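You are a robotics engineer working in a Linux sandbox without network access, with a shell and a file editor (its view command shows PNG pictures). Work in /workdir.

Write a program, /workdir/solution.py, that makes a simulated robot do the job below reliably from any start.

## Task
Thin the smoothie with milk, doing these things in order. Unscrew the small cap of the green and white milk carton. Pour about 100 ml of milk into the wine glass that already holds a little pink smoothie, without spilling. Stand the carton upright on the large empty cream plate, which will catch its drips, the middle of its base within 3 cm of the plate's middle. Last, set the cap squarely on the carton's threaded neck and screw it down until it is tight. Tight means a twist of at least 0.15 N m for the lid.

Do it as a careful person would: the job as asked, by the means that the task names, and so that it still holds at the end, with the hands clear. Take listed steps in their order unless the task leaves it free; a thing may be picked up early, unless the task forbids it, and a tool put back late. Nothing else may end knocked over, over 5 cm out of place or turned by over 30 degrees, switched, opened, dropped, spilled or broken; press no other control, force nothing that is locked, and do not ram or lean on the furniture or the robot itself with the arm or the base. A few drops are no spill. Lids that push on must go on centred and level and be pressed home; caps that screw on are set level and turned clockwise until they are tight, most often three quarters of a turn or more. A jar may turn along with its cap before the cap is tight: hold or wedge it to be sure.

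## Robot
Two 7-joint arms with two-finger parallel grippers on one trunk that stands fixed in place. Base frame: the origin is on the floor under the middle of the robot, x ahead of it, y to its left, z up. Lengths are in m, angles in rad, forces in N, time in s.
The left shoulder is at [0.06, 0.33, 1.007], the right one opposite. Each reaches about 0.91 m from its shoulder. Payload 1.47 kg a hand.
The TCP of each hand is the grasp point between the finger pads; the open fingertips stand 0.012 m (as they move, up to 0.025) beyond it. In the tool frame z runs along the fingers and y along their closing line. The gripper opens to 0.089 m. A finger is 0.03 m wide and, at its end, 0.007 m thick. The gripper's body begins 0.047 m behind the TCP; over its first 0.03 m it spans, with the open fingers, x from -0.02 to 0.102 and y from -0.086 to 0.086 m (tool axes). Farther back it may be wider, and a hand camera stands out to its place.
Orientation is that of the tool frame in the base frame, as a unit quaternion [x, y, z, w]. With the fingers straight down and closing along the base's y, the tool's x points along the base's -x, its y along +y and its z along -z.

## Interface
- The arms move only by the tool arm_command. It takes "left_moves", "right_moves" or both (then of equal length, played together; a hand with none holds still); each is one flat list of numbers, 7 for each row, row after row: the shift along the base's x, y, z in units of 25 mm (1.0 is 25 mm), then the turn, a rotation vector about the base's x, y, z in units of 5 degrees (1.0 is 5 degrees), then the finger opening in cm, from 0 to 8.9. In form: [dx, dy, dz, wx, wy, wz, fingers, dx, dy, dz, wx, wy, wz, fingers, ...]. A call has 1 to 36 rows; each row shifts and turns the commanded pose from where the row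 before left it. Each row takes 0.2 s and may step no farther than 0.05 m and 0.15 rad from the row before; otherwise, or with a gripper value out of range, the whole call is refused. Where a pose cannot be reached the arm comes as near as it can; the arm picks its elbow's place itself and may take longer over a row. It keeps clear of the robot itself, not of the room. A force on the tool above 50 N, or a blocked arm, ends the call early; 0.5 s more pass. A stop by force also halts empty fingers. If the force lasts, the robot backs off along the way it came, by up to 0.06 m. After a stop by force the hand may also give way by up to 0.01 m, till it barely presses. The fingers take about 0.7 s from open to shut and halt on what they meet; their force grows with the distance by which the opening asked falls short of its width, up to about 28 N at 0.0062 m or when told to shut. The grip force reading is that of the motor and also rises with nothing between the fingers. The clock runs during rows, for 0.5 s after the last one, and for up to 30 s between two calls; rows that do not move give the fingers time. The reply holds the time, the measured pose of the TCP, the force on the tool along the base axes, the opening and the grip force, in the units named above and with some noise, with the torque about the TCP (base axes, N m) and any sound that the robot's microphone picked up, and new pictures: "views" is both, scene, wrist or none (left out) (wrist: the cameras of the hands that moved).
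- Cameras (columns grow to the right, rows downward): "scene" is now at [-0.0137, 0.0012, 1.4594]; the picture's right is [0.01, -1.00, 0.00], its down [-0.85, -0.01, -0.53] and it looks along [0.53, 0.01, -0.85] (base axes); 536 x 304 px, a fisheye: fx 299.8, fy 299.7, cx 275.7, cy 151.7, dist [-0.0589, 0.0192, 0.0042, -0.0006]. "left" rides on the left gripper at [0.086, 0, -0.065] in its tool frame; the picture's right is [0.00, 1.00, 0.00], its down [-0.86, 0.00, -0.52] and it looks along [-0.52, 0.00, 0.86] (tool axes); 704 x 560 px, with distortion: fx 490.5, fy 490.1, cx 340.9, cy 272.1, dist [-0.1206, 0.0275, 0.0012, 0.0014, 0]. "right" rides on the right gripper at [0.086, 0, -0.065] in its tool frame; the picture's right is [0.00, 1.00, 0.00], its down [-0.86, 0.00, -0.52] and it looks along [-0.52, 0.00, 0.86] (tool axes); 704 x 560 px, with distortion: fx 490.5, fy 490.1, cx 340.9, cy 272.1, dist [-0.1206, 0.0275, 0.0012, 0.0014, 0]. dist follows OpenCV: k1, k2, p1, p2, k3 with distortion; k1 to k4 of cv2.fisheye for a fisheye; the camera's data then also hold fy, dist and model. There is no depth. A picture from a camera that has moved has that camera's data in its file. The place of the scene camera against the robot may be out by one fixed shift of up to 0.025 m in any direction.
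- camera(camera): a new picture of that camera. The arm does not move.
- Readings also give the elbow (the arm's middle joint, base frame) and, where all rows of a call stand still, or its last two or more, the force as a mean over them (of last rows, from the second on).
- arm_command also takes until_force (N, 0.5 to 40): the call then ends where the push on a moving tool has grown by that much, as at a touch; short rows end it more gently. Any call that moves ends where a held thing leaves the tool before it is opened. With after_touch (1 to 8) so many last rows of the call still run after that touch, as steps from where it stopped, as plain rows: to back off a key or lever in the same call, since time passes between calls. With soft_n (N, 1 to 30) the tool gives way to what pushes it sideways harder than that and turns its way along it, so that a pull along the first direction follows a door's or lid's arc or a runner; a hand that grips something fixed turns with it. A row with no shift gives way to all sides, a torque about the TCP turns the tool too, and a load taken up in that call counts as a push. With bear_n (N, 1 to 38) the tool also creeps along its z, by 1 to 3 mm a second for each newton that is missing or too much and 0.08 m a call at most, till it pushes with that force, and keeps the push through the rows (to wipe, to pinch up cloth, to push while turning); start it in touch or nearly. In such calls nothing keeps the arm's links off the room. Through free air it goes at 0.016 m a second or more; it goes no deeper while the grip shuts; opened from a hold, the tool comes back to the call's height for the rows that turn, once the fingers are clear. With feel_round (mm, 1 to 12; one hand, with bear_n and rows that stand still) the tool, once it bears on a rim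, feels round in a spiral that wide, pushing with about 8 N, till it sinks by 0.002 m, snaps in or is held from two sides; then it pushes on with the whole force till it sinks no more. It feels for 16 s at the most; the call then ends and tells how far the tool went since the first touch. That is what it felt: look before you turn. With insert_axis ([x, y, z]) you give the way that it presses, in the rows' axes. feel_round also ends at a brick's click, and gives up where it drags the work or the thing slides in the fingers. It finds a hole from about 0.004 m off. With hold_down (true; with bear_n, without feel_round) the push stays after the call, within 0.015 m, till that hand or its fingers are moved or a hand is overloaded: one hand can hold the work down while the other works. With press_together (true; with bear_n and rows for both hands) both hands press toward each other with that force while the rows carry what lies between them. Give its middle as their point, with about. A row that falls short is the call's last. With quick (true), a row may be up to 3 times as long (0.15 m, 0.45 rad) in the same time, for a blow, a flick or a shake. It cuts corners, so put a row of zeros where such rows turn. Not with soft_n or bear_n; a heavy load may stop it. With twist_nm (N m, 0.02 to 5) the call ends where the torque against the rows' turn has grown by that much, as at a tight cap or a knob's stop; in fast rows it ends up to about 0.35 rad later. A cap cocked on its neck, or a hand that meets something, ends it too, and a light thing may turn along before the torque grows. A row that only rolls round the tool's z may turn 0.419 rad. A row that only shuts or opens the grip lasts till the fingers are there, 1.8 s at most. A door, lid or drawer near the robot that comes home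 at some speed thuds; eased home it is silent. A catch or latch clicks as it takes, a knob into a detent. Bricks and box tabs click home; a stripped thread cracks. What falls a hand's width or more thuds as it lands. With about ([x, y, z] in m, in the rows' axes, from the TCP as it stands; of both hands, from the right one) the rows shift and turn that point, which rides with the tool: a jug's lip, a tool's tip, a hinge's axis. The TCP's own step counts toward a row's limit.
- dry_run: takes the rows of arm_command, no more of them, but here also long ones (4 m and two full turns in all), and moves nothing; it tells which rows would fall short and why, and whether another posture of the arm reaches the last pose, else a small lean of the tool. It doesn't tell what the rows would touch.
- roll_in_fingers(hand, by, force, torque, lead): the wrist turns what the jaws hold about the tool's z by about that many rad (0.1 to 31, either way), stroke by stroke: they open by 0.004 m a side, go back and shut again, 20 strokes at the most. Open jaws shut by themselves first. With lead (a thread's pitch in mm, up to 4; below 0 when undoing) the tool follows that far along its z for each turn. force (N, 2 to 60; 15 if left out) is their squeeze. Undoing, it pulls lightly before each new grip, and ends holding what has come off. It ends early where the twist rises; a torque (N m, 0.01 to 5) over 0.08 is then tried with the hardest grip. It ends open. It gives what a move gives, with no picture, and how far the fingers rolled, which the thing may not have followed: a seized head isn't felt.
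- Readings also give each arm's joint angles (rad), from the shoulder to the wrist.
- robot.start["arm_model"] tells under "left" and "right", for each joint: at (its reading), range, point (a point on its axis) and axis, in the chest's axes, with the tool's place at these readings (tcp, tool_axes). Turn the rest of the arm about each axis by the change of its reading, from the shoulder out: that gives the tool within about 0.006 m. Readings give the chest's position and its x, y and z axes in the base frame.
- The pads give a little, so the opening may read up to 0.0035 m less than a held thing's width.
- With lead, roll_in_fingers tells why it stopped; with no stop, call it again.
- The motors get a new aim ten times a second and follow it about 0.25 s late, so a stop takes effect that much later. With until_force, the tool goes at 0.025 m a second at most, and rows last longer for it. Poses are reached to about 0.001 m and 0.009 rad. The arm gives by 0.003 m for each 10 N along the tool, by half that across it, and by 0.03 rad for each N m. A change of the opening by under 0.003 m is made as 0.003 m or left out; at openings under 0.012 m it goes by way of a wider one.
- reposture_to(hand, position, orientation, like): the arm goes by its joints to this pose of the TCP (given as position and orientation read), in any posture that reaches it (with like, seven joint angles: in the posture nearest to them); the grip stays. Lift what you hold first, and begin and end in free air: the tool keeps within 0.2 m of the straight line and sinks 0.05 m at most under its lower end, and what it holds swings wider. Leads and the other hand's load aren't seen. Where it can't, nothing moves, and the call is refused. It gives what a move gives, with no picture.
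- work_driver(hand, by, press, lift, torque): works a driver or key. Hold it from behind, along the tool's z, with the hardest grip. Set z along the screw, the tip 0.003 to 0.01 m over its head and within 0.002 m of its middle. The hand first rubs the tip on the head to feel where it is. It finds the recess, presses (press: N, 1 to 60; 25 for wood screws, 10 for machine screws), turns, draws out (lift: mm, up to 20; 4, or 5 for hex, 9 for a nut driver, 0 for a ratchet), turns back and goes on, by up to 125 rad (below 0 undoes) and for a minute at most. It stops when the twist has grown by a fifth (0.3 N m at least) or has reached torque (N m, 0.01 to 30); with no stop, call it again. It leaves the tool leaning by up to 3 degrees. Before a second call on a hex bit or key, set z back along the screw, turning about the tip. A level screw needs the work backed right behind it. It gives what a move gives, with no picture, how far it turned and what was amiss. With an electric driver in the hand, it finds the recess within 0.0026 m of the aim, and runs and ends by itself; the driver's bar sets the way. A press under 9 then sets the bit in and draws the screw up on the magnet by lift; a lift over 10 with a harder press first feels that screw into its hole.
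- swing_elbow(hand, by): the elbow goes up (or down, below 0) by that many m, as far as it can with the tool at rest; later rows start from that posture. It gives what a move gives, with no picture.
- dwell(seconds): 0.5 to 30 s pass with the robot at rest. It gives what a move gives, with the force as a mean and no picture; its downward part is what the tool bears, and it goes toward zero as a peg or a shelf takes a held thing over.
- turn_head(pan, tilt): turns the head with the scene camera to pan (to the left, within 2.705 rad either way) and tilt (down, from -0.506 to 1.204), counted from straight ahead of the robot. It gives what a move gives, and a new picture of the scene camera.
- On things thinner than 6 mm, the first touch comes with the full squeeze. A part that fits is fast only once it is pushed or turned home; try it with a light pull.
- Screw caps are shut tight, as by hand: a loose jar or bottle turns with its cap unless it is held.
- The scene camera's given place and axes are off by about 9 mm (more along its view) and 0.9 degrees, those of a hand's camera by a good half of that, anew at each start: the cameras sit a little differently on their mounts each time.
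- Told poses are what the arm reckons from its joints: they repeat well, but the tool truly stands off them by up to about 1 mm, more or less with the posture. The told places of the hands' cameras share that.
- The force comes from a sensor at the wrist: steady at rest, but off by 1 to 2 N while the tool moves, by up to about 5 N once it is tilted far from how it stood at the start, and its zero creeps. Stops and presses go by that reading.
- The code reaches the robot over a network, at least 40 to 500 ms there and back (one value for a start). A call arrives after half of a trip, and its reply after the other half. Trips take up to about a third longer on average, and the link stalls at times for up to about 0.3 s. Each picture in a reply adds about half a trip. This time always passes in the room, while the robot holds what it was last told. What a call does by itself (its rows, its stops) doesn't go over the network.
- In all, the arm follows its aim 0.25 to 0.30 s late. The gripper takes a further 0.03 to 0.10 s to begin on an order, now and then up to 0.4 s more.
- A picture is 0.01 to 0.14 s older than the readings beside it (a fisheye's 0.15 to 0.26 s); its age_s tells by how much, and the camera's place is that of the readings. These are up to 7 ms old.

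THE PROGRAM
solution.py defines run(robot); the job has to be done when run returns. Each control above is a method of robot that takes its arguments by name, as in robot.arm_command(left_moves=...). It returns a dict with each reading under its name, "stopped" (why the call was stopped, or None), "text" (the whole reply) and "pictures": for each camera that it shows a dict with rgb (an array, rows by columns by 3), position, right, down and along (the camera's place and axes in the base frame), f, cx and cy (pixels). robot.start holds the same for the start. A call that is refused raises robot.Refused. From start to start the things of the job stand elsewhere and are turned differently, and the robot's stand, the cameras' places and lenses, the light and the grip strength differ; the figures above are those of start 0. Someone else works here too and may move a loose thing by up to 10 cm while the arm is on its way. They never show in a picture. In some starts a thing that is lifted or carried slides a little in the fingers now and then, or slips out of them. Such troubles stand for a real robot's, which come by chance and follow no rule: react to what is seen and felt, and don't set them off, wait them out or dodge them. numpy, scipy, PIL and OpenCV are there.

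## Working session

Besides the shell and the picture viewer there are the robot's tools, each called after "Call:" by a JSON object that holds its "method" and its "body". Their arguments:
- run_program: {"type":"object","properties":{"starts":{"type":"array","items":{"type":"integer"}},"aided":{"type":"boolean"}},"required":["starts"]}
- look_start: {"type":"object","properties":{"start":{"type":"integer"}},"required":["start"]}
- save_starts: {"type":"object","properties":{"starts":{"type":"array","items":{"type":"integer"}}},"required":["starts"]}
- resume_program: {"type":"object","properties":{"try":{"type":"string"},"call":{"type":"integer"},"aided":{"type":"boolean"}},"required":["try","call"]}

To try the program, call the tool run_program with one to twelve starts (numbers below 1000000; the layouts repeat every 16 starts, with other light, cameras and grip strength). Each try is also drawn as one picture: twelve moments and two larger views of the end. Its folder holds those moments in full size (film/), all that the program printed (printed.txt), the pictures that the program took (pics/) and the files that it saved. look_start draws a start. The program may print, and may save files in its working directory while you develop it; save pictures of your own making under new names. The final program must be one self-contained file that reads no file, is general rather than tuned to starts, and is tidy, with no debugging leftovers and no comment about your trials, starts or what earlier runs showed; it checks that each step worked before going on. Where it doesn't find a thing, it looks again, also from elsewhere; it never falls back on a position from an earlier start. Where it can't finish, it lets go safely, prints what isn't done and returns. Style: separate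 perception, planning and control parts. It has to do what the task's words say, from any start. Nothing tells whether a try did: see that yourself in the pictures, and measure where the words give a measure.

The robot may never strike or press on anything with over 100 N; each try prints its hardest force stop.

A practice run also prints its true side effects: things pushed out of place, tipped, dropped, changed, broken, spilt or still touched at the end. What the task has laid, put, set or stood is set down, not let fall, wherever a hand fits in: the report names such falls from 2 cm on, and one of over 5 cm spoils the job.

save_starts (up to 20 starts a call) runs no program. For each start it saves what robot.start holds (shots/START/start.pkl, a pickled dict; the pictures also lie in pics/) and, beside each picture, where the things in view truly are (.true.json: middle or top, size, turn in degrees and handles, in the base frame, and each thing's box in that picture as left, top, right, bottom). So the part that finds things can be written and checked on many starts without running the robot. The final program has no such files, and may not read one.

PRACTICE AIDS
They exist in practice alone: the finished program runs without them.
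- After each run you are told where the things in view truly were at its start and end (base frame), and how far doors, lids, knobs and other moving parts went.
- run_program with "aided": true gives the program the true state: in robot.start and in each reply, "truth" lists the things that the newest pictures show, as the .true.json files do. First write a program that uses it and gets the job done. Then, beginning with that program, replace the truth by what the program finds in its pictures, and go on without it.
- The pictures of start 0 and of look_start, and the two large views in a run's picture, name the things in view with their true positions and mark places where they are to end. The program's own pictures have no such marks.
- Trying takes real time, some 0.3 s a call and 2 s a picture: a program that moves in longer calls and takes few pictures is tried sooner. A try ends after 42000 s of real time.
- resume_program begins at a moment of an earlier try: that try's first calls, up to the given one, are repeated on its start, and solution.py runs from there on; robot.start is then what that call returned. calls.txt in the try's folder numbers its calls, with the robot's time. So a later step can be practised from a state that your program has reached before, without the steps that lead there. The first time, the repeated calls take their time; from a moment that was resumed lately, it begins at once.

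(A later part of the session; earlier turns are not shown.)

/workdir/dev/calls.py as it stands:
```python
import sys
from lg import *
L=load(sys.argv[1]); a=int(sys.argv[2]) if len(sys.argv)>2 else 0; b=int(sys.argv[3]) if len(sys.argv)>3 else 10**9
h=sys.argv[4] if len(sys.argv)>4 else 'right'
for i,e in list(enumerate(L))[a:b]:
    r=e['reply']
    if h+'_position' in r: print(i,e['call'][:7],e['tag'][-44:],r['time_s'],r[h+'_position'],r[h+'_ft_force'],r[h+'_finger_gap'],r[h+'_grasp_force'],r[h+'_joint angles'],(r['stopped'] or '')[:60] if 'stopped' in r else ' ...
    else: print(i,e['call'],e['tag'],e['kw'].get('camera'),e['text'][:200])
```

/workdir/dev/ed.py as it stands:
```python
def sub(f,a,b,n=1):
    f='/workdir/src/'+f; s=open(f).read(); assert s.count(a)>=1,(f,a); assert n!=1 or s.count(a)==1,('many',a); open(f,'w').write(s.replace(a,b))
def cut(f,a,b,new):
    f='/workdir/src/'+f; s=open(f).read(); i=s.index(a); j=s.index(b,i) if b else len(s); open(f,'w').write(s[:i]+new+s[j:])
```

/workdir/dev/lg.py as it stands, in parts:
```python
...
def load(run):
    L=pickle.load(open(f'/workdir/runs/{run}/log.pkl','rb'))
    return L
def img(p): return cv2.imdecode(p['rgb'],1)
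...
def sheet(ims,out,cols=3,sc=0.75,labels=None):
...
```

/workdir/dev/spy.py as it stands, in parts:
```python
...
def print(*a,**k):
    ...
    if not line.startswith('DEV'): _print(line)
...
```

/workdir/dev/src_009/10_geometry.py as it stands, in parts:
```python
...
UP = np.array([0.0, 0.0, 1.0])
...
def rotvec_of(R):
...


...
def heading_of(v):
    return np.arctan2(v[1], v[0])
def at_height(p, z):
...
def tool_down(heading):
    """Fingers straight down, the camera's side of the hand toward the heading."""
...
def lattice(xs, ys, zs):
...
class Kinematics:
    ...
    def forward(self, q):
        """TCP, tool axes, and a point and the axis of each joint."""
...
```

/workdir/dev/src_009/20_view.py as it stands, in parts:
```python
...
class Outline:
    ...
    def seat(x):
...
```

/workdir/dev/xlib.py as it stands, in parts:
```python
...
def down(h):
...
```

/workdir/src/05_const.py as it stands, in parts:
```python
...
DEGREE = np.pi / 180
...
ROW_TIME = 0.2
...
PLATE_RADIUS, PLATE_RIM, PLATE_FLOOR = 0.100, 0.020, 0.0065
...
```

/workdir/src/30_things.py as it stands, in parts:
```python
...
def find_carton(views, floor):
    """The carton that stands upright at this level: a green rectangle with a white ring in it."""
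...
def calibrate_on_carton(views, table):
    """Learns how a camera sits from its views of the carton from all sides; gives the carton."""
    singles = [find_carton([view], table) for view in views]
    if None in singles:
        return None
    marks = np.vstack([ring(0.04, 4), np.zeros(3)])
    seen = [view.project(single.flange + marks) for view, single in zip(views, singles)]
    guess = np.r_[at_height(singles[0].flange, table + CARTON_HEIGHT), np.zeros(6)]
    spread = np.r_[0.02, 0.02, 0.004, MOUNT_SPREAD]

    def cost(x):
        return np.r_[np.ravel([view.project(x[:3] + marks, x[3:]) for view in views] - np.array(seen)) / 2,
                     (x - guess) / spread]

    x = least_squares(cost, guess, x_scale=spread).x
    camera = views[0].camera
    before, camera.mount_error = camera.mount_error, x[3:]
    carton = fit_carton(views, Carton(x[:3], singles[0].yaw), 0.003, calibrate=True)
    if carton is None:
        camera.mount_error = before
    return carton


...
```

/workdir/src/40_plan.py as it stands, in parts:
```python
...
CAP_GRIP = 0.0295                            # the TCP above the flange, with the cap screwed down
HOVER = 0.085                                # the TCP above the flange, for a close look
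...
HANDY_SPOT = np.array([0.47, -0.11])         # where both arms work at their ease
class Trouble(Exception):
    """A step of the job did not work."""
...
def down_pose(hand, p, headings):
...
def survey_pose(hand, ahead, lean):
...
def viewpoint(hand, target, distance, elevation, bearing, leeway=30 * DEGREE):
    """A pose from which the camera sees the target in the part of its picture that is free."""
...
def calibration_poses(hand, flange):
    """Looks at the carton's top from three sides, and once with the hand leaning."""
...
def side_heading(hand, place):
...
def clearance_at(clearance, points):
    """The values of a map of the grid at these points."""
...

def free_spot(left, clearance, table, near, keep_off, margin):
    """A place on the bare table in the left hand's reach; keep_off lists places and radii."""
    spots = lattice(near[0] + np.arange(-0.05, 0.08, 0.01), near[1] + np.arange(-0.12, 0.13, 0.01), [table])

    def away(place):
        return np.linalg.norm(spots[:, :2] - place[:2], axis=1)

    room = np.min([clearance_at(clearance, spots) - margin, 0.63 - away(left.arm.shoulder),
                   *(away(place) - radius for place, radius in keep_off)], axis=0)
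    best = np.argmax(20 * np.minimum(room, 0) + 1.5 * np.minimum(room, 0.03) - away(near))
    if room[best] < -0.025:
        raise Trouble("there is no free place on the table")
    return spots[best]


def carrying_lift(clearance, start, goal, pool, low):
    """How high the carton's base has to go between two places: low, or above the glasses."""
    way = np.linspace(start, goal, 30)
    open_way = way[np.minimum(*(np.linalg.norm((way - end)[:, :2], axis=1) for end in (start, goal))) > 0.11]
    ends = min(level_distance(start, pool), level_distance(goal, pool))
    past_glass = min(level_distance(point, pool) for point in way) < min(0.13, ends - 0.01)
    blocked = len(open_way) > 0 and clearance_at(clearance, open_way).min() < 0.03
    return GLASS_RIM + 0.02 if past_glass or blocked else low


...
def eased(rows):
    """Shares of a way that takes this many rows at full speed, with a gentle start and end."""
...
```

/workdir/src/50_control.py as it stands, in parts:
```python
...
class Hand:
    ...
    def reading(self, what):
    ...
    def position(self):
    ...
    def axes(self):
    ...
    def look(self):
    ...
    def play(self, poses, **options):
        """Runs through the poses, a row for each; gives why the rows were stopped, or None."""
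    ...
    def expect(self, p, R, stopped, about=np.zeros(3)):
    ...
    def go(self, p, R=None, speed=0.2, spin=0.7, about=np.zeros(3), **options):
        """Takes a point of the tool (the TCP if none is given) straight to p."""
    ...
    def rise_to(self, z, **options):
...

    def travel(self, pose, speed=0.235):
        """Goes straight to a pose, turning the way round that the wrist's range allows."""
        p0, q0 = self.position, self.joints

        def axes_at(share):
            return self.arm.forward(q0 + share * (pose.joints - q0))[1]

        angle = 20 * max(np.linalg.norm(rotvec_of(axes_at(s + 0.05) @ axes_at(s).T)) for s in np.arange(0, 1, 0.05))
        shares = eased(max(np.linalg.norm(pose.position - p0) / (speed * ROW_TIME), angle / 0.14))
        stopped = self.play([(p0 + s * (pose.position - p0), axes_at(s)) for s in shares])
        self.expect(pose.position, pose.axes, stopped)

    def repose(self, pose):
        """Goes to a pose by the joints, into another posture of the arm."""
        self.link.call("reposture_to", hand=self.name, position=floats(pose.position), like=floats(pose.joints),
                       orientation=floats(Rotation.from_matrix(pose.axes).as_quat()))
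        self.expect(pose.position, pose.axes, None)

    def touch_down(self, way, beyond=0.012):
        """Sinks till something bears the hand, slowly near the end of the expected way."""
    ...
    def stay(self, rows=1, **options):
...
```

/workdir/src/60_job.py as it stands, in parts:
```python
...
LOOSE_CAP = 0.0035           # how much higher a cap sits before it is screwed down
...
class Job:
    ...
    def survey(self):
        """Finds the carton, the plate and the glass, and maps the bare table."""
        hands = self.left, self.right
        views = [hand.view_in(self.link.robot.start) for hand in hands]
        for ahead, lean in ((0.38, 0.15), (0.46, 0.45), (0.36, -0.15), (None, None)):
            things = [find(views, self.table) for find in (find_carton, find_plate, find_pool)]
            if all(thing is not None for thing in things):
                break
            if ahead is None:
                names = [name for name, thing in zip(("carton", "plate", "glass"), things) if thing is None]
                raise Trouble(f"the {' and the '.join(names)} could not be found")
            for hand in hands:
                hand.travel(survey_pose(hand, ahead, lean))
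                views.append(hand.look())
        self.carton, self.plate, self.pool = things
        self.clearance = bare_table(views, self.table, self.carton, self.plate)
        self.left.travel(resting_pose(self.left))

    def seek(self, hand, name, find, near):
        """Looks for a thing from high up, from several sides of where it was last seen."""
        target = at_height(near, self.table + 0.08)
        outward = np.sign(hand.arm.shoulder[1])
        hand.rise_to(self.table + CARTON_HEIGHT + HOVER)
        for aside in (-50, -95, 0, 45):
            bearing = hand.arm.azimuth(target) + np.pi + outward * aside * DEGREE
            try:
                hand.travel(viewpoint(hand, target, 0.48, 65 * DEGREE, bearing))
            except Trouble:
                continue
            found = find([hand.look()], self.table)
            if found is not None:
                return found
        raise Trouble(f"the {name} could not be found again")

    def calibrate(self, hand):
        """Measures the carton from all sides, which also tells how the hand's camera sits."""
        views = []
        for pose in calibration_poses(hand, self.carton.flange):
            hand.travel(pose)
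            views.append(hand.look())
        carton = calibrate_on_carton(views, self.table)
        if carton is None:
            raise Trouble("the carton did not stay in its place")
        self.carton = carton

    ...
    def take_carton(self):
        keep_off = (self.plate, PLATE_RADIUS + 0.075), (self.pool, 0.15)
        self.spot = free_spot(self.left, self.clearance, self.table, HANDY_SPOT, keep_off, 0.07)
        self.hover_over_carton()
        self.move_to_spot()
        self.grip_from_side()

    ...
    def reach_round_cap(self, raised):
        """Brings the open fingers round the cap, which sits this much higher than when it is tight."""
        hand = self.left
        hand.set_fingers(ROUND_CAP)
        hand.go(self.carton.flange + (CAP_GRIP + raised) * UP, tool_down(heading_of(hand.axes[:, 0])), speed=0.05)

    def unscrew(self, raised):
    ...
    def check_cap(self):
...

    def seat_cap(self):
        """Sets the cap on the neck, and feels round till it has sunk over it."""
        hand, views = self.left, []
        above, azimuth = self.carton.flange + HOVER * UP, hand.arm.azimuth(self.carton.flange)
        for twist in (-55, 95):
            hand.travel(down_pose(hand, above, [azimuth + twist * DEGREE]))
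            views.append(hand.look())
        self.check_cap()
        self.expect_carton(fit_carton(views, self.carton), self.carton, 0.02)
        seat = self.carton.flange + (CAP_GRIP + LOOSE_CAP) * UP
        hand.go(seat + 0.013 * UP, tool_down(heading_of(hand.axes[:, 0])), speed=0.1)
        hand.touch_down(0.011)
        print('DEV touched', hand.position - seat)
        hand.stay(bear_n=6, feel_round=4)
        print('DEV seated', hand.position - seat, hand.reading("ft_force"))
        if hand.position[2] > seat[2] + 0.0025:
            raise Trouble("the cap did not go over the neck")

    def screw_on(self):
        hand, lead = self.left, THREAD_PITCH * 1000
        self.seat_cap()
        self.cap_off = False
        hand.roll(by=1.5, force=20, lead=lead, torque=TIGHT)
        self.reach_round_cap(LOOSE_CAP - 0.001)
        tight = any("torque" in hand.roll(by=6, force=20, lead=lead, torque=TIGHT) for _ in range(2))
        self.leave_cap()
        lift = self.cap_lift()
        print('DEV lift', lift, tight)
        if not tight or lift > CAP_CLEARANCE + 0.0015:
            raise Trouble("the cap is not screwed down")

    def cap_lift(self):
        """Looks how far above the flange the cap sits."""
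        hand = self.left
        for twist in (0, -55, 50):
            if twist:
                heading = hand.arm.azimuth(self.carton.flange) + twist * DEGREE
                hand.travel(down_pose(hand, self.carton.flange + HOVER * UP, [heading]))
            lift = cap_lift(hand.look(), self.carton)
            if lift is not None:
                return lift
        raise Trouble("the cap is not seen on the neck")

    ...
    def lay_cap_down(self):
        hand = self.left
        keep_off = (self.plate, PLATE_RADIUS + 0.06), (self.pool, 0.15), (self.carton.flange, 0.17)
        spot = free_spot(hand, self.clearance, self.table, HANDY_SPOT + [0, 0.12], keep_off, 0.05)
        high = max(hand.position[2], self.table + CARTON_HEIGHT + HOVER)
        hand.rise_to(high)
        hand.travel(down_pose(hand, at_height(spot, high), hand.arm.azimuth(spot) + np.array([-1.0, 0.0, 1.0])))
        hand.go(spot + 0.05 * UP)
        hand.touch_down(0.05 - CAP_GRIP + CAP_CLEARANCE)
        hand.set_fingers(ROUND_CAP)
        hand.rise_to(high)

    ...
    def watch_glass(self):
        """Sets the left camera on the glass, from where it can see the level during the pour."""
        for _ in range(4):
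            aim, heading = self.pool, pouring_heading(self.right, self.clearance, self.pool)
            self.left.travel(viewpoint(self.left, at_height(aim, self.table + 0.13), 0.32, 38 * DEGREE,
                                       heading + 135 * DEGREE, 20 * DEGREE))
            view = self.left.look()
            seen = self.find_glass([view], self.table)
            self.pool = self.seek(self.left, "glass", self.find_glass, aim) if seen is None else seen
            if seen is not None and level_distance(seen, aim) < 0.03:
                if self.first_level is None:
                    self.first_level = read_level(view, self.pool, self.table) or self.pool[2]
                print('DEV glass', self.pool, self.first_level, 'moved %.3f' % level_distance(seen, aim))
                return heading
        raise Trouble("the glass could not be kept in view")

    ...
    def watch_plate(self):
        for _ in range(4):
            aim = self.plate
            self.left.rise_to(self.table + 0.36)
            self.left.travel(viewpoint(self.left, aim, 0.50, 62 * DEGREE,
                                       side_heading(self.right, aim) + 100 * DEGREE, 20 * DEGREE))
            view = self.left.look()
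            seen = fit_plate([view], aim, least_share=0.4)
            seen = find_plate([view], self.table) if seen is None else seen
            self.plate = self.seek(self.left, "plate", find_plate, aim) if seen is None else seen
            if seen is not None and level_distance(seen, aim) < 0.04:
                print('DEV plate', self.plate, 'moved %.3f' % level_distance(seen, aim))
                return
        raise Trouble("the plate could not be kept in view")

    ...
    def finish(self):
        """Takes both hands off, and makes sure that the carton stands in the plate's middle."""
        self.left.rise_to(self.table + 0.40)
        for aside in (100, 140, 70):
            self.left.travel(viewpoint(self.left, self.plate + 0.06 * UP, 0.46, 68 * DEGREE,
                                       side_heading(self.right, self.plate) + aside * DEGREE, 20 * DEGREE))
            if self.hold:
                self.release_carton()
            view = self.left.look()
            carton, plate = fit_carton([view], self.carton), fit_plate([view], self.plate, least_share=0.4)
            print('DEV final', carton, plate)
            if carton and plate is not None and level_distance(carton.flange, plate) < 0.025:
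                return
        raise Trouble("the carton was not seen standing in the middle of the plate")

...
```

```bash
cd /workdir/dev && python3 - <<'P'
from ed import *
cut('40_plan.py','def free_spot','def carrying_lift','''def free_spot(clearance, table, near, margin, limits):
    """A place on the bare table, near a wished one; limits lists places with a least and a greatest distance."""
    spots = lattice(np.arange(0.42, 0.55, 0.005), np.arange(-0.2, 0.3, 0.005), [table])

    def away(place):
        return np.linalg.norm(spots[:, :2] - place[:2], axis=1)

    room = np.min([clearance_at(clearance, spots) - margin,
                   *(np.minimum(away(place) - least, most - away(place)) for place, least, most in limits)], axis=0)
    best = np.argmax(20 * np.minimum(room, 0) + 1.5 * np.minimum(room, 0.02) - away(near))
    if room[best] < -0.025:
        raise Trouble("there is no free place on the table")
    return spots[best]


def work_spot(left, right, clearance, table, plate, pool):
    """Where both hands can work on the carton without the arms meeting."""
    return free_spot(clearance, table, HANDY_SPOT, 0.07,
                     [(left.arm.shoulder, 0.35, 0.64), (right.arm.shoulder, 0.445, 0.70),
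                      (plate, PLATE_RADIUS + 0.06, np.inf), (pool, 0.15, np.inf)])


def cap_spot(left, clearance, table, plate, pool, carton):
    """Where the left hand can lay the cap down."""
    return free_spot(clearance, table, HANDY_SPOT * [1, -1], 0.05,
                     [(left.arm.shoulder, 0.3, 0.6), (plate, PLATE_RADIUS + 0.04, np.inf),
                      (pool, 0.16, np.inf), (carton.flange, 0.17, np.inf)])


''')
f='60_job.py'
sub(f,'''        keep_off = (self.plate, PLATE_RADIUS + 0.075), (self.pool, 0.15)
        self.spot = free_spot(self.left, self.clearance, self.table, HANDY_SPOT, keep_off, 0.07)
''','''        self.spot = work_spot(self.left, self.right, self.clearance, self.table, self.plate, self.pool)
''')
sub(f,'''        keep_off = (self.plate, PLATE_RADIUS + 0.06), (self.pool, 0.15), (self.carton.flange, 0.17)
        spot = free_spot(hand, self.clearance, self.table, HANDY_SPOT + [0, 0.12], keep_off, 0.05)
''','''        spot = cap_spot(hand, self.clearance, self.table, self.plate, self.pool, self.carton)
''')
cut('50_control.py','    def travel','    def repose','''    def head_for(self, pose, speed=0.235):
        """Goes straight toward a pose, turning the way round that the wrist's range allows."""
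        p0, q0 = self.position, self.joints

        def axes_at(share):
            return self.arm.forward(q0 + share * (pose.joints - q0))[1]

        angle = 20 * max(np.linalg.norm(rotvec_of(axes_at(s + 0.05) @ axes_at(s).T)) for s in np.arange(0, 1, 0.05))
        shares = eased(max(np.linalg.norm(pose.position - p0) / (speed * ROW_TIME), angle / 0.14))
        return self.play([(p0 + s * (pose.position - p0), axes_at(s)) for s in shares])

    def travel(self, pose, **options):
        self.expect(pose.position, pose.axes, self.head_for(pose, **options))

    def look_from(self, pose):
        """A view from a pose, or from as near to it as the arm gets."""
        stopped = self.head_for(pose)
        if stopped:
            raise Trouble(f"the {self.name} hand did not get to its place ({stopped})")
        return self.look()

''')
sub(f,'''                hand.travel(survey_pose(hand, ahead, lean))
                views.append(hand.look())
''','''                views.append(hand.look_from(survey_pose(hand, ahead, lean)))
''')
sub(f,'''                hand.travel(viewpoint(hand, target, 0.48, 65 * DEGREE, bearing))
            except Trouble:
                continue
            found = find([hand.look()], self.table)
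''','''                view = hand.look_from(viewpoint(hand, target, 0.48, 65 * DEGREE, bearing))
            except Trouble:
                continue
            found = find([view], self.table)
''')
sub(f,'''        views = []
        for pose in calibration_poses(hand, self.carton.flange):
            hand.travel(pose)
            views.append(hand.look())
''','''        views = [hand.look_from(pose) for pose in calibration_poses(hand, self.carton.flange)]
''')
sub(f,'''        hand, views = self.left, []
        above, azimuth = self.carton.flange + HOVER * UP, hand.arm.azimuth(self.carton.flange)
        for twist in (-55, 95):
            hand.travel(down_pose(hand, above, [azimuth + twist * DEGREE]))
            views.append(hand.look())
        self.check_cap()
''','''        hand = self.left
        views = [self.look_at_neck(twist * DEGREE) for twist in (-55, 95)]
        self.check_cap()
''')
cut(f,'        seat = self.carton.flange + (CAP_GRIP + LOOSE','    def screw_on','''        seat, R = self.carton.flange + (CAP_GRIP + LOOSE_CAP) * UP, tool_down(heading_of(hand.axes[:, 0]))
        for along_pads in (0.0, 0.004, -0.004):
            hand.rise_to(seat[2] + 0.013, speed=0.05)
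            hand.go(seat + 0.013 * UP + along_pads * R[:, 0], R, speed=0.1)
            hand.touch_down(0.011)
            print('DEV touched', hand.position - seat)
            hand.stay(bear_n=6, feel_round=4)
            print('DEV seated', hand.position - seat, hand.reading("ft_force"))
            if hand.position[2] < seat[2] + 0.0025:
                return
        raise Trouble("the cap did not go over the neck")

''')
sub(f,'''    def seat_cap(self):''','''    def look_at_neck(self, twist):
        hand, flange = self.left, self.carton.flange
        return hand.look_from(down_pose(hand, flange + HOVER * UP, [hand.arm.azimuth(flange) + twist]))

    def seat_cap(self):''')
cut(f,'        hand = self.left\n        for twist in (0, -55, 50)','            if lift is not None','''        for twist in (None, -55, 50):
            lift = cap_lift(self.left.look() if twist is None else self.look_at_neck(twist * DEGREE), self.carton)
''')
sub(f,'''            self.left.travel(viewpoint(self.left, at_height(aim, self.table + 0.13), 0.32, 38 * DEGREE,
                                       heading + 135 * DEGREE, 20 * DEGREE))
            view = self.left.look()
''','''            view = self.left.look_from(viewpoint(self.left, at_height(aim, self.table + 0.13), 0.32, 38 * DEGREE,
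                                                 heading + 135 * DEGREE, 20 * DEGREE))
''')
sub(f,'''            self.left.travel(viewpoint(self.left, aim, 0.50, 62 * DEGREE,
                                       side_heading(self.right, aim) + 100 * DEGREE, 20 * DEGREE))
            view = self.left.look()
''','''            view = self.left.look_from(viewpoint(self.left, aim, 0.50, 62 * DEGREE,
                                                 side_heading(self.right, aim) + 100 * DEGREE, 20 * DEGREE))
''')
sub(f,'''            self.left.travel(viewpoint(self.left, self.plate + 0.06 * UP, 0.46, 68 * DEGREE,
                                       side_heading(self.right, self.plate) + aside * DEGREE, 20 * DEGREE))
''','''            self.left.head_for(viewpoint(self.left, self.plate + 0.06 * UP, 0.46, 68 * DEGREE,
                                         side_heading(self.right, self.plate) + aside * DEGREE, 20 * DEGREE))
''')
sub('30_things.py','''    singles = [find_carton([view], table) for view in views]
    if None in singles:
        return None
''','''    found = [(view, single) for view in views if (single := find_carton([view], table))]
    if len(found) < 3:
        return None
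    views, singles = zip(*found)
''')
P
cd .. && ./build.sh dev/nopour.py && cd dev && python3 --version && (for n in 0 2 3 4 5 8 11 13 14 15; do echo $n; done | xargs -P 2 -n 1 python3 mock.py 2>&1 | grep -v 'to plate' | cut -c1-120)
```

```text
Python 3.13.15
0 t 235 calls 84 pics 43 margins 0.15 0.40 near 0.12 cpu 1 
   DEV top slide 0.0 lift 0.035 spot [ 0.485 -0.11   0.76 ] milk 330.0 
2 t 235 calls 85 pics 43 margins 0.15 0.38 near 0.12 cpu 1 
   DEV top slide 0.0 lift 0.035 spot [ 0.47 -0.11  0.76] milk 330.0 
4 t 232 calls 85 pics 44 margins 0.15 0.39 near 0.12 cpu 1 
   DEV top slide 0.0 lift 0.035 spot [ 0.48 -0.11  0.76] milk 330.0 
3 t 236 calls 85 pics 43 margins 0.15 0.34 near 0.07 cpu 1 
   DEV top slide 0.0 lift 0.035 spot [ 0.44  -0.095  0.76 ] milk 330.0 
   NEAR finish/release_carton right 0.11 (np.int64(0), np.int64(11)) [0.385 0.279 1.206] [0.384 0.19  0.993]
5 t 230 calls 83 pics 42 margins 0.15 0.38 near 0.12 cpu 1 
   DEV top slide 0.0 lift 0.035 spot [ 0.475 -0.12   0.76 ] milk 330.0 
8 t 231 calls 83 pics 42 margins 0.15 0.38 near 0.12 cpu 1 
   DEV top slide 0.0 lift 0.035 spot [ 0.47 -0.11  0.76] milk 330.0 
11 t 232 calls 84 pics 43 margins 0.15 0.38 near 0.12 cpu 1 
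   DEV top slide 0.0 lift 0.035 spot [ 0.47 -0.11  0.76] milk 330.0 
13 t 231 calls 83 pics 42 margins 0.15 0.37 near 0.12 cpu 1 
   DEV top slide 0.0 lift 0.035 spot [ 0.47  -0.115  0.76 ] milk 330.0 
15 t 232 calls 83 pics 42 margins 0.15 0.35 near 0.12 cpu 1 
   DEV top slide 0.0 lift 0.035 spot [ 0.475 -0.15   0.76 ] milk 330.0 
14 t 233 calls 83 pics 42 margins 0.15 0.34 near 0.12 cpu 1 
   DEV top slide 0.0 lift 0.035 spot [ 0.465 -0.14   0.76 ] milk 330.0 
```

Call:
{"method": "run_program", "body": {"starts": [30,31,16,18,19,22,23,28,41,21,24,26]}}

```text
start 30: the program ran to its end; ended at 285 s after 108 calls; force stops 0; side effects: none; picture: runs/011_start30/film.png
truly, at the start (base frame, m): long life milk carton middle [0.447, -0.312, 0.861], turned -163.0 degrees; wine glass middle [0.77, 0.1, 0.86], turned -23.0 degrees; side plate middle [0.515, 0.014, 0.77], turned -67.0 degrees; lid middle [0.447, -0.312, 0.961], turned -163.0 degrees
truly, at the end (base frame, m): long life milk carton middle [0.514, 0.012, 0.868], turned -179.0 degrees; wine glass middle [0.77, 0.1, 0.86], turned -23.0 degrees; side plate middle [0.515, 0.014, 0.77], turned -67.0 degrees; lid middle [0.514, 0.012, 0.967], turned -110.0 degrees; sponge middle [0.655, 0.275, 0.776]; shot glass of chia seeds middle [0.729, -0.208, 0.798], turned -90.0 degrees; wine glass middle [0.675, -0.345, 0.86], turned -90.0 degrees
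Trying again: the carton slid in the fingers.
Done: about 99 ml poured, the carton stands on the plate, and its cap is tight.

start 31: the program ran to its end; ended at 250 s after 95 calls; force stops 0; side effects: none; picture: runs/011_start31/film.png
truly, at the start (base frame, m): long life milk carton middle [0.568, -0.404, 0.861], turned 84.0 degrees; wine glass middle [0.784, 0.063, 0.86], turned 169.0 degrees; side plate middle [0.487, 0.013, 0.77], turned 114.0 degrees
truly, at the end (base frame, m): long life milk carton middle [0.487, 0.014, 0.868], turned -177.0 degrees; wine glass middle [0.784, 0.063, 0.86], turned 169.0 degrees; side plate middle [0.487, 0.013, 0.77], turned 114.0 degrees; lid middle [0.487, 0.014, 0.967], turned -120.0 degrees; sponge middle [0.655, 0.275, 0.776]
Done: about 99 ml poured, the carton stands on the plate, and its cap is tight.

start 16: the program ran to its end; ended at 275 s after 128 calls; force stops 0; side effects: none; picture: runs/011_start16/film.png
truly, at the start (base frame, m): long life milk carton middle [0.659, -0.075, 0.861], turned 97.0 degrees; wine glass middle [0.861, 0.124, 0.86], turned 54.0 degrees; side plate middle [0.51, 0.201, 0.77], turned -115.0 degrees
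truly, at the end (base frame, m): long life milk carton middle [0.512, 0.201, 0.868], turned -166.0 degrees; wine glass middle [0.861, 0.124, 0.86], turned 54.0 degrees; side plate middle [0.51, 0.201, 0.77], turned -116.0 degrees; lid middle [0.512, 0.201, 0.967], turned -91.0 degrees; sponge middle [0.705, 0.375, 0.776]; paper straw middle [0.822, 0.386, 0.868], turned -84.0 degrees
Trying again: the carton slid in the fingers.
Done: about 99 ml poured, the carton stands on the plate, and its cap is tight.

start 18: the program ran to its end; ended at 240 s after 97 calls; force stops 0; side effects: none; picture: runs/011_start18/film.png
truly, at the start (base frame, m): long life milk carton middle [0.409, -0.088, 0.861], turned -164.0 degrees; wine glass middle [0.78, 0.011, 0.86], turned -101.0 degrees; side plate middle [0.387, 0.136, 0.77], turned -100.0 degrees; lid middle [0.409, -0.088, 0.961], turned -164.0 degrees
truly, at the end (base frame, m): long life milk carton middle [0.387, 0.135, 0.868], turned -161.0 degrees; wine glass middle [0.78, 0.011, 0.86], turned -101.0 degrees; side plate middle [0.387, 0.136, 0.77], turned -100.0 degrees; lid middle [0.387, 0.135, 0.967], turned -106.0 degrees; sponge middle [0.605, 0.275, 0.776]
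Done: about 99 ml poured, the carton stands on the plate, and its cap is tight.

start 19: the program ran to its end; ended at 232 s after 97 calls; force stops 0; side effects: none; picture: runs/011_start19/film.png
truly, at the start (base frame, m): long life milk carton middle [0.48, -0.292, 0.861], turned 31.0 degrees; wine glass middle [0.584, -0.141, 0.86], turned -75.0 degrees; side plate middle [0.424, 0.205, 0.77], turned -77.0 degrees; lid middle [0.48, -0.292, 0.961], turned 31.0 degrees
truly, at the end (base frame, m): long life milk carton middle [0.426, 0.204, 0.868], turned 20.0 degrees; wine glass middle [0.584, -0.141, 0.86], turned -75.0 degrees; side plate middle [0.424, 0.205, 0.77], turned -77.0 degrees; lid middle [0.426, 0.204, 0.967], turned 79.0 degrees; sponge middle [0.605, 0.275, 0.776]; paper straw middle [0.695, 0.335, 0.868], turned 145.0 degrees; paper straw middle [0.722, 0.286, 0.868], turned -84.0 degrees; paper straw middle [0.702, 0.341, 0.868], turned 134.0 degrees; paper straw middle [0.735, 0.29, 0.868], turned -50.0 degrees; paper straw middle [0.742, 0.296, 0.868], turned -37.0 degrees; paper straw middle [0.747, 0.303, 0.868], turned -26.0 degrees; glass of straws middle [0.719, 0.316, 0.835], turned -90.0 degrees; paper straw middle [0.75, 0.312, 0.868], turned -14.0 degrees; paper straw middle [0.742, 0.337, 0.868], turned 48.0 degrees; paper straw middle [0.748, 0.326, 0.868], turned 15.0 degrees
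Done: about 99 ml poured, the carton stands on the plate, and its cap is tight.

start 22: the program ran to its end; ended at 246 s after 96 calls; force stops 0; side effects: none; picture: runs/011_start22/film.png
truly, at the start (base frame, m): long life milk carton middle [0.603, -0.206, 0.861], turned 178.0 degrees; wine glass middle [0.793, 0.138, 0.86], turned 0.0 degrees; side plate middle [0.52, 0.177, 0.77], turned 116.0 degrees; lid middle [0.603, -0.206, 0.961], turned 178.0 degrees
truly, at the end (base frame, m): long life milk carton middle [0.522, 0.177, 0.868], turned -168.0 degrees; wine glass middle [0.793, 0.138, 0.86], turned 0.0 degrees; side plate middle [0.52, 0.177, 0.77], turned 116.0 degrees; lid middle [0.522, 0.177, 0.967], turned -100.0 degrees; sponge middle [0.705, 0.275, 0.776]; paper straw middle [0.795, 0.335, 0.868], turned 145.0 degrees; paper straw middle [0.822, 0.286, 0.868], turned -84.0 degrees; paper straw middle [0.802, 0.341, 0.868], turned 134.0 degrees; paper straw middle [0.835, 0.289, 0.868], turned -50.0 degrees; paper straw middle [0.842, 0.296, 0.868], turned -37.0 degrees; paper straw middle [0.847, 0.303, 0.868], turned -26.0 degrees; glass of straws middle [0.819, 0.316, 0.835], turned -90.0 degrees; paper straw middle [0.85, 0.312, 0.868], turned -14.0 degrees; paper straw middle [0.842, 0.337, 0.868], turned 48.0 degrees; paper straw middle [0.848, 0.326, 0.868], turned 15.0 degrees
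Done: about 99 ml poured, the carton stands on the plate, and its cap is tight.

start 23: the program ran to its end; ended at 241 s after 97 calls; force stops 0; side effects: none; picture: runs/011_start23/film.png
truly, at the start (base frame, m): long life milk carton middle [0.481, -0.241, 0.861], turned -74.0 degrees; wine glass middle [0.811, 0.104, 0.86], turned -124.0 degrees; side plate middle [0.508, 0.267, 0.77], turned 166.0 degrees; lid middle [0.481, -0.241, 0.961], turned -74.0 degrees
truly, at the end (base frame, m): long life milk carton middle [0.508, 0.265, 0.868], turned 17.0 degrees; wine glass middle [0.811, 0.104, 0.86], turned -124.0 degrees; side plate middle [0.508, 0.267, 0.77], turned 166.0 degrees; lid middle [0.508, 0.265, 0.967], turned 89.0 degrees; sponge middle [0.705, 0.375, 0.776]; paper straw middle [0.795, 0.435, 0.868], turned 145.0 degrees; paper straw middle [0.822, 0.386, 0.868], turned -84.0 degrees; paper straw middle [0.802, 0.441, 0.868], turned 134.0 degrees; paper straw middle [0.835, 0.39, 0.868], turned -50.0 degrees; paper straw middle [0.842, 0.396, 0.868], turned -37.0 degrees
Done: about 99 ml poured, the carton stands on the plate, and its cap is tight.

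start 28: the program ran to its end; ended at 257 s after 108 calls; force stops 0; side effects: none; picture: runs/011_start28/film.png
truly, at the start (base frame, m): long life milk carton middle [0.339, -0.134, 0.861], turned 76.0 degrees; wine glass middle [0.737, 0.078, 0.86], turned 15.0 degrees; side plate middle [0.465, 0.085, 0.77], turned -11.0 degrees; lid middle [0.339, -0.134, 0.961], turned 76.0 degrees
truly, at the end (base frame, m): long life milk carton middle [0.464, 0.085, 0.868], turned 10.0 degrees; wine glass middle [0.737, 0.078, 0.86], turned 15.0 degrees; side plate middle [0.465, 0.085, 0.77], turned -12.0 degrees; lid middle [0.464, 0.085, 0.967], turned 73.0 degrees; sponge middle [0.605, 0.275, 0.776]; paper straw middle [0.722, 0.286, 0.868], turned -84.0 degrees; paper straw middle [0.695, 0.335, 0.868], turned 145.0 degrees; paper straw middle [0.735, 0.29, 0.868], turned -50.0 degrees; paper straw middle [0.702, 0.341, 0.868], turned 134.0 degrees; paper straw middle [0.742, 0.296, 0.868], turned -37.0 degrees; paper straw middle [0.747, 0.304, 0.868], turned -26.0 degrees
Trying again: the carton slid in the fingers.
Done: about 99 ml poured, the carton stands on the plate, and its cap is tight.

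start 41: the program ran to its end; ended at 239 s after 98 calls; force stops 0; side effects: none; picture: runs/011_start41/film.png
truly, at the start (base frame, m): long life milk carton middle [0.45, -0.225, 0.861], turned 50.0 degrees; wine glass middle [0.656, 0.091, 0.86], turned -152.0 degrees; side plate middle [0.472, 0.24, 0.77], turned -98.0 degrees; lid middle [0.45, -0.225, 0.961], turned 50.0 degrees
truly, at the end (base frame, m): long life milk carton middle [0.474, 0.238, 0.868], turned 18.0 degrees; wine glass middle [0.656, 0.091, 0.86], turned -152.0 degrees; side plate middle [0.472, 0.24, 0.77], turned -98.0 degrees; lid middle [0.474, 0.238, 0.967], turned 87.0 degrees; sponge middle [0.655, 0.325, 0.776]; paper straw middle [0.745, 0.385, 0.868], turned 145.0 degrees; paper straw middle [0.772, 0.336, 0.868], turned -84.0 degrees; paper straw middle [0.752, 0.391, 0.868], turned 134.0 degrees; paper straw middle [0.785, 0.34, 0.868], turned -50.0 degrees; paper straw middle [0.792, 0.346, 0.868], turned -37.0 degrees; paper straw middle [0.797, 0.354, 0.868], turned -26.0 degrees; glass of straws middle [0.769, 0.366, 0.835], turned -90.0 degrees; paper straw middle [0.8, 0.362, 0.868], turned -14.0 degrees; paper straw middle [0.792, 0.387, 0.868], turned 48.0 degrees; paper straw middle [0.798, 0.376, 0.868], turned 15.0 degrees
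Done: about 99 ml poured, the carton stands on the plate, and its cap is tight.

start 21: the program ran to its end; ended at 261 s after 95 calls; force stops 0; side effects: none; picture: runs/011_start21/film.png
truly, at the start (base frame, m): long life milk carton middle [0.433, -0.31, 0.861], turned 81.0 degrees; wine glass middle [0.771, -0.079, 0.86], turned -161.0 degrees; side plate middle [0.499, 0.056, 0.77], turned -49.0 degrees; lid middle [0.433, -0.31, 0.961], turned 81.0 degrees
truly, at the end (base frame, m): long life milk carton middle [0.498, 0.056, 0.868], turned -174.0 degrees; wine glass middle [0.771, -0.079, 0.86], turned -161.0 degrees; side plate middle [0.499, 0.056, 0.77], turned -49.0 degrees; lid middle [0.498, 0.056, 0.967], turned -112.0 degrees; sponge middle [0.605, 0.275, 0.776]; paper straw middle [0.722, 0.286, 0.868], turned -84.0 degrees; paper straw middle [0.735, 0.29, 0.868], turned -50.0 degrees; paper straw middle [0.695, 0.335, 0.868], turned 145.0 degrees; paper straw middle [0.742, 0.296, 0.868], turned -37.0 degrees; paper straw middle [0.702, 0.341, 0.868], turned 134.0 degrees; paper straw middle [0.747, 0.303, 0.868], turned -26.0 degrees; shot glass of chia seeds middle [0.678, -0.208, 0.798], turned -90.0 degrees; paper straw middle [0.75, 0.312, 0.868], turned -14.0 degrees; glass of straws middle [0.719, 0.316, 0.835], turned -90.0 degrees; paper straw middle [0.748, 0.326, 0.868], turned 15.0 degrees; paper straw middle [0.742, 0.337, 0.868], turned 48.0 degrees
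Done: about 99 ml poured, the carton stands on the plate, and its cap is tight.

start 24: the program ran to its end; ended at 236 s after 95 calls; force stops 0; side effects: none; picture: runs/011_start24/film.png
truly, at the start (base frame, m): long life milk carton middle [0.411, -0.163, 0.861], turned 128.0 degrees; wine glass middle [0.77, 0.199, 0.86], turned -86.0 degrees; side plate middle [0.481, 0.088, 0.77], turned 90.0 degrees; lid middle [0.411, -0.163, 0.961], turned 128.0 degrees
truly, at the end (base frame, m): long life milk carton middle [0.482, 0.086, 0.868], turned -171.0 degrees; wine glass middle [0.77, 0.199, 0.86], turned -86.0 degrees; side plate middle [0.481, 0.088, 0.77], turned 90.0 degrees; lid middle [0.482, 0.086, 0.967], turned -112.0 degrees; sponge middle [0.655, 0.325, 0.776]
Done: about 99 ml poured, the carton stands on the plate, and its cap is tight.

start 26: the program ran to its end; ended at 233 s after 97 calls; force stops 0; side effects: none; picture: runs/011_start26/film.png
truly, at the start (base frame, m): long life milk carton middle [0.551, -0.115, 0.861], turned 148.0 degrees; wine glass middle [0.762, 0.178, 0.86], turned -61.0 degrees; side plate middle [0.428, 0.224, 0.77], turned -168.0 degrees; lid middle [0.551, -0.115, 0.961], turned 148.0 degrees; wine glass middle [0.625, -0.295, 0.86], turned -90.0 degrees
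truly, at the end (base frame, m): long life milk carton middle [0.428, 0.224, 0.868], turned -158.0 degrees; wine glass middle [0.762, 0.178, 0.86], turned -61.0 degrees; side plate middle [0.428, 0.224, 0.77], turned -168.0 degrees; lid middle [0.428, 0.224, 0.967], turned -97.0 degrees; sponge middle [0.605, 0.325, 0.776]; paper straw middle [0.695, 0.385, 0.868], turned 145.0 degrees; paper straw middle [0.722, 0.336, 0.868], turned -84.0 degrees; paper straw middle [0.702, 0.391, 0.868], turned 134.0 degrees; paper straw middle [0.735, 0.34, 0.868], turned -50.0 degrees; paper straw middle [0.742, 0.346, 0.868], turned -37.0 degrees; paper straw middle [0.747, 0.353, 0.868], turned -26.0 degrees; glass of straws middle [0.719, 0.366, 0.835], turned -90.0 degrees; paper straw middle [0.75, 0.362, 0.868], turned -14.0 degrees; paper straw middle [0.742, 0.387, 0.868], turned 48.0 degrees; paper straw middle [0.748, 0.376, 0.868], turned 15.0 degrees
Done: about 99 ml poured, the carton stands on the plate, and its cap is tight.
```

```bash
cd /workdir/dev; python3 dv.py 011
```

```text
16 top+0 milk322 z0.2/-0.4 @46:hold(-6, -1, 2) @59:hold(-12, -1, 3) @64:hold(-17, -1, 4) @64:Trying again: the carton slid in the fingers. down3 @73:hold(-1, 0, 0) @83:hold(-40, 26, 17) down30 @91:hold(-1, -13, 0) @95:hold(0, -1, 0) @101:hold(-4, -2, 2) down8 @108:hold(-1, 0, 0) tch(4.4) seat(3.4,2.8,0.4) lift2.5
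18 top+1 milk411 z-0.1/-0.1 @59:hold(-4, 0, 1) @64:hold(-6, 0, 2) down8 @77:hold(0, 0, 0) tch(-0.5) seat(0.7,0.8,-0.7) lift2.4
19 top+1 milk342 z-0.1/-0.6 down6 @77:hold(-2, 0, 0) tch(0.4) seat(0.4,-0.2,0.3) lift3.1
21 top+0 milk282 z0.5/0.2 down6 tch(3.6) seat(-0.9,-0.6,-0.2) lift3.1
22 top+1 milk322 z1.0/0.2 glass moved 0.020 down6 tch(-0.7) seat(-0.3,-0.1,-1.0) lift2.9
23 top+1 milk302 z-0.3/-0.7 down5 tch(-0.7) seat(-0.2,-0.6,-0.7) lift3.3
24 top+0 milk302 z-0.2/-0.5 down6 tch(0.1) seat(0.5,0.6,-0.2) lift2.8
26 top+0 milk381 z-0.3/-0.4 down6 tch(4.0) seat(-0.2,0.4,-0.4) lift3.1
28 top+0 milk292 z-0.3/-1.2 @44:hold(-27, 0, -1) @44:Trying again: the carton slid in the fingers. down-2 @53:hold(-2, 2, 0) @77:hold(-5, 1, 0) down4 @88:hold(-2, 1, 0) tch(0.8) seat(0.3,0.4,0.6) lift3.2
30 top+1 milk332 z-0.2/-0.2 @44:hold(-25, -1, 0) @44:Trying again: the carton slid in the fingers. down1 @53:hold(1, 1, 0) @59:hold(-2, 0, 1) @61:hold(-6, 0, 1) @63:hold(-11, -1, 2) down6 @88:hold(0, 1, 0) tch(-6.3) seat(0.8,0.7,-5.9) lift2.8
31 top+0 milk371 z0.1/0.8 glass moved 0.020 down7 tch(3.2) seat(1.4,-1.5,-1.0) lift2.8
41 top+0 milk342 z0.8/0.2 down7 tch(0.2) seat(-0.6,1.8,-0.5) lift3.1
```

```bash
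cd /workdir/dev && python3 calls.py 011_start16 72 110 | grep -v 'camera' | cut -c1-150; grep hold ../runs/011_start16/dev.txt | tail -12; python3 - <<'P'
from lg import *
L=load('011_start16')
ims=[];lab=[]
for i in range(72,101):
    for c,p in L[i]['reply']['pics'].items():
        if L[i]['call']=='camera': ims.append(img(p)); lab.append(f'{i} {c}')
sheet(ims[:10],'/workdir/v/a.png',5,0.38,lab)
P
```

```text
73 arm_com stand_on_plate/lift_carton 156.0 [0.4678, -0.1064, 0.8753] [0.2, 0.9, -3.2] 0.0584 17.3 [-0.122, 0.686, 1.063, 2.628, -2.274, 1.972, 2.684]
76 arm_com stand_on_plate/watch_plate 157.6 [0.468, -0.1065, 0.8752] [0.3, 1.1, -3.3] 0.0584 16.9 [-0.122, 0.686, 1.061, 2.628, -2.276, 1.972, 2.684] 
79 dry_run stand_on_plate/heading_at None every row is in reach
80 arm_com stand_on_plate/lift_carton/carry 160.0 [0.4682, -0.1066, 0.9117] [-0.4, 2.1, 0.4] 0.0584 18.5 [-0.265, 0.565, 1.229, 2.66, -2.215, 1.88, 2.
81 arm_com stand_on_plate/carry 162.3 [0.4784, 0.0317, 0.9115] [0.7, 0.3, -0.2] 0.0584 16.7 [0.035, 0.724, 1.079, 2.395, -2.389, 1.827, 2.473] 
84 arm_com stand_on_plate/set_down 163.9 [0.4784, 0.0316, 0.9114] [0.7, 0.8, -0.2] 0.0584 17.4 [0.038, 0.724, 1.077, 2.395, -2.389, 1.829, 2.477] stop
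85 arm_com stand_on_plate/set_down 165.4 [0.4785, 0.0315, 0.9114] [0.3, 0.8, -0.1] 0.0584 16.9 [0.038, 0.724, 1.075, 2.395, -2.389, 1.827, 2.477] stop
86 arm_com stand_on_plate/set_down 166.5 [0.4784, 0.0316, 0.9113] [0.3, 1.1, -0.2] 0.0732 0.0 [0.038, 0.724, 1.075, 2.395, -2.389, 1.827, 2.477] 
87 arm_com stand_on_plate/grip_again 167.4 [0.4785, 0.0316, 0.9114] [0.2, 1.1, -0.3] 0.0732 0.1 [0.038, 0.724, 1.075, 2.395, -2.389, 1.827, 2.477] 
88 arm_com stand_on_plate/grip_again 169.8 [0.5315, 0.0333, 0.851] [-0.3, 1.5, 1.1] 0.0732 0.1 [0.11, 0.88, 0.874, 2.241, -2.555, 1.768, 2.503] 
89 arm_com stand_on_plate/grip_again/squeeze_carton 171.4 [0.5318, 0.0338, 0.8506] [-0.1, 1.3, -0.2] 0.0584 17.0 [0.113, 0.883, 0.871, 2.238, -2.557, 
91 arm_com stand_on_plate/grip_again 172.9 [0.5319, 0.0338, 0.8507] [0.3, 1.2, -0.2] 0.0732 0.0 [0.113, 0.883, 0.871, 2.238, -2.557, 1.77, 2.503] 
92 arm_com stand_on_plate/grip_again 174.1 [0.5188, 0.0336, 0.8503] [0.3, 1.3, -0.2] 0.0732 0.0 [0.134, 0.885, 0.876, 2.26, -2.536, 1.817, 2.512] 
93 arm_com stand_on_plate/grip_again/squeeze_carton 175.9 [0.5184, 0.0337, 0.8505] [0.1, 1.2, -0.2] 0.0584 17.2 [0.134, 0.885, 0.876, 2.26, -2.536, 1.
95 arm_com stand_on_plate/lift_carton 178.0 [0.5186, 0.0334, 0.8757] [0.3, 1.3, -3.6] 0.0584 17.0 [0.082, 0.827, 0.939, 2.286, -2.508, 1.789, 2.48] 
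97 arm_com stand_on_plate/lift_carton/carry 179.7 [0.5186, 0.0341, 0.9103] [0.1, 1.0, -3.6] 0.0584 17.1 [0.026, 0.735, 1.014, 2.309, -2.45, 1.733, 2.4
98 arm_com stand_on_plate/carry 182.2 [0.4974, 0.1987, 0.911] [0.4, 1.2, -3.8] 0.0584 17.1 [0.304, 0.942, 0.96, 1.953, -2.609, 1.593, 2.278] 
101 arm_com stand_on_plate/set_down 188.1 [0.4975, 0.1986, 0.8614] [0.5, 1.6, -2.9] 0.0584 17.5 [0.368, 1.035, 0.876, 1.913, -2.662, 1.63, 2.334] stop
102 arm_com stand_on_plate/set_down 189.5 [0.4973, 0.1976, 0.8613] [0.5, 1.3, -3.3] 0.0584 17.0 [0.368, 1.033, 0.876, 1.916, -2.662, 1.632, 2.334] sto
103 arm_com stand_on_plate/set_down 190.5 [0.4973, 0.1977, 0.8614] [0.5, 1.4, -0.5] 0.0732 0.1 [0.368, 1.033, 0.876, 1.915, -2.662, 1.63, 2.334] 
104 arm_com stand_on_plate/grip_again 191.4 [0.4972, 0.1977, 0.8612] [0.4, 1.4, -0.5] 0.0732 0.1 [0.368, 1.033, 0.876, 1.915, -2.662, 1.63, 2.334] 
105 arm_com stand_on_plate/grip_again 192.4 [0.499, 0.1987, 0.8573] [0.4, 1.3, -0.5] 0.0732 0.0 [0.374, 1.044, 0.867, 1.904, -2.669, 1.628, 2.337] 
106 arm_com stand_on_plate/grip_again/squeeze_carton 194.2 [0.4991, 0.1985, 0.8572] [0.3, 1.3, -0.4] 0.0584 17.5 [0.372, 1.044, 0.867, 1.904, -2.669, 
108 arm_com screw_on/seat_cap/look_at_neck 200.3 [0.499, 0.1985, 0.8572] [0.3, 1.3, -0.4] 0.0584 16.8 [0.374, 1.044, 0.867, 1.904, -2.667, 1.628, 2.33
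 66 DEV hold [-0.0166 -0.0002 -0.0015] 0.068 
 73 DEV hold [-0.0006 -0.0002  0.0004] -0.000 
 75 DEV hold [-0.0007 -0.0002  0.0004] -0.001 
 76 DEV hold [-0.0007 -0.0002  0.0004] -0.001 
 79 DEV hold [-0.0007 -0.0002  0.0004] -0.001 
 83 DEV hold [-0.04   -0.0007  0.0261] 0.300 
 84 DEV hold [-0.04   -0.0007  0.0263] 0.300 
 91 DEV hold [-0.0008 -0.0006 -0.0132] 0.006 
 95 DEV hold [-0.0004  0.0001 -0.001 ] -0.000 
 97 DEV hold [-0.0005  0.0001 -0.001 ] -0.001 
101 DEV hold [-0.004  -0.     -0.0016] 0.043 
108 DEV hold [-0.0009  0.0001 -0.0003] 0.003 
```

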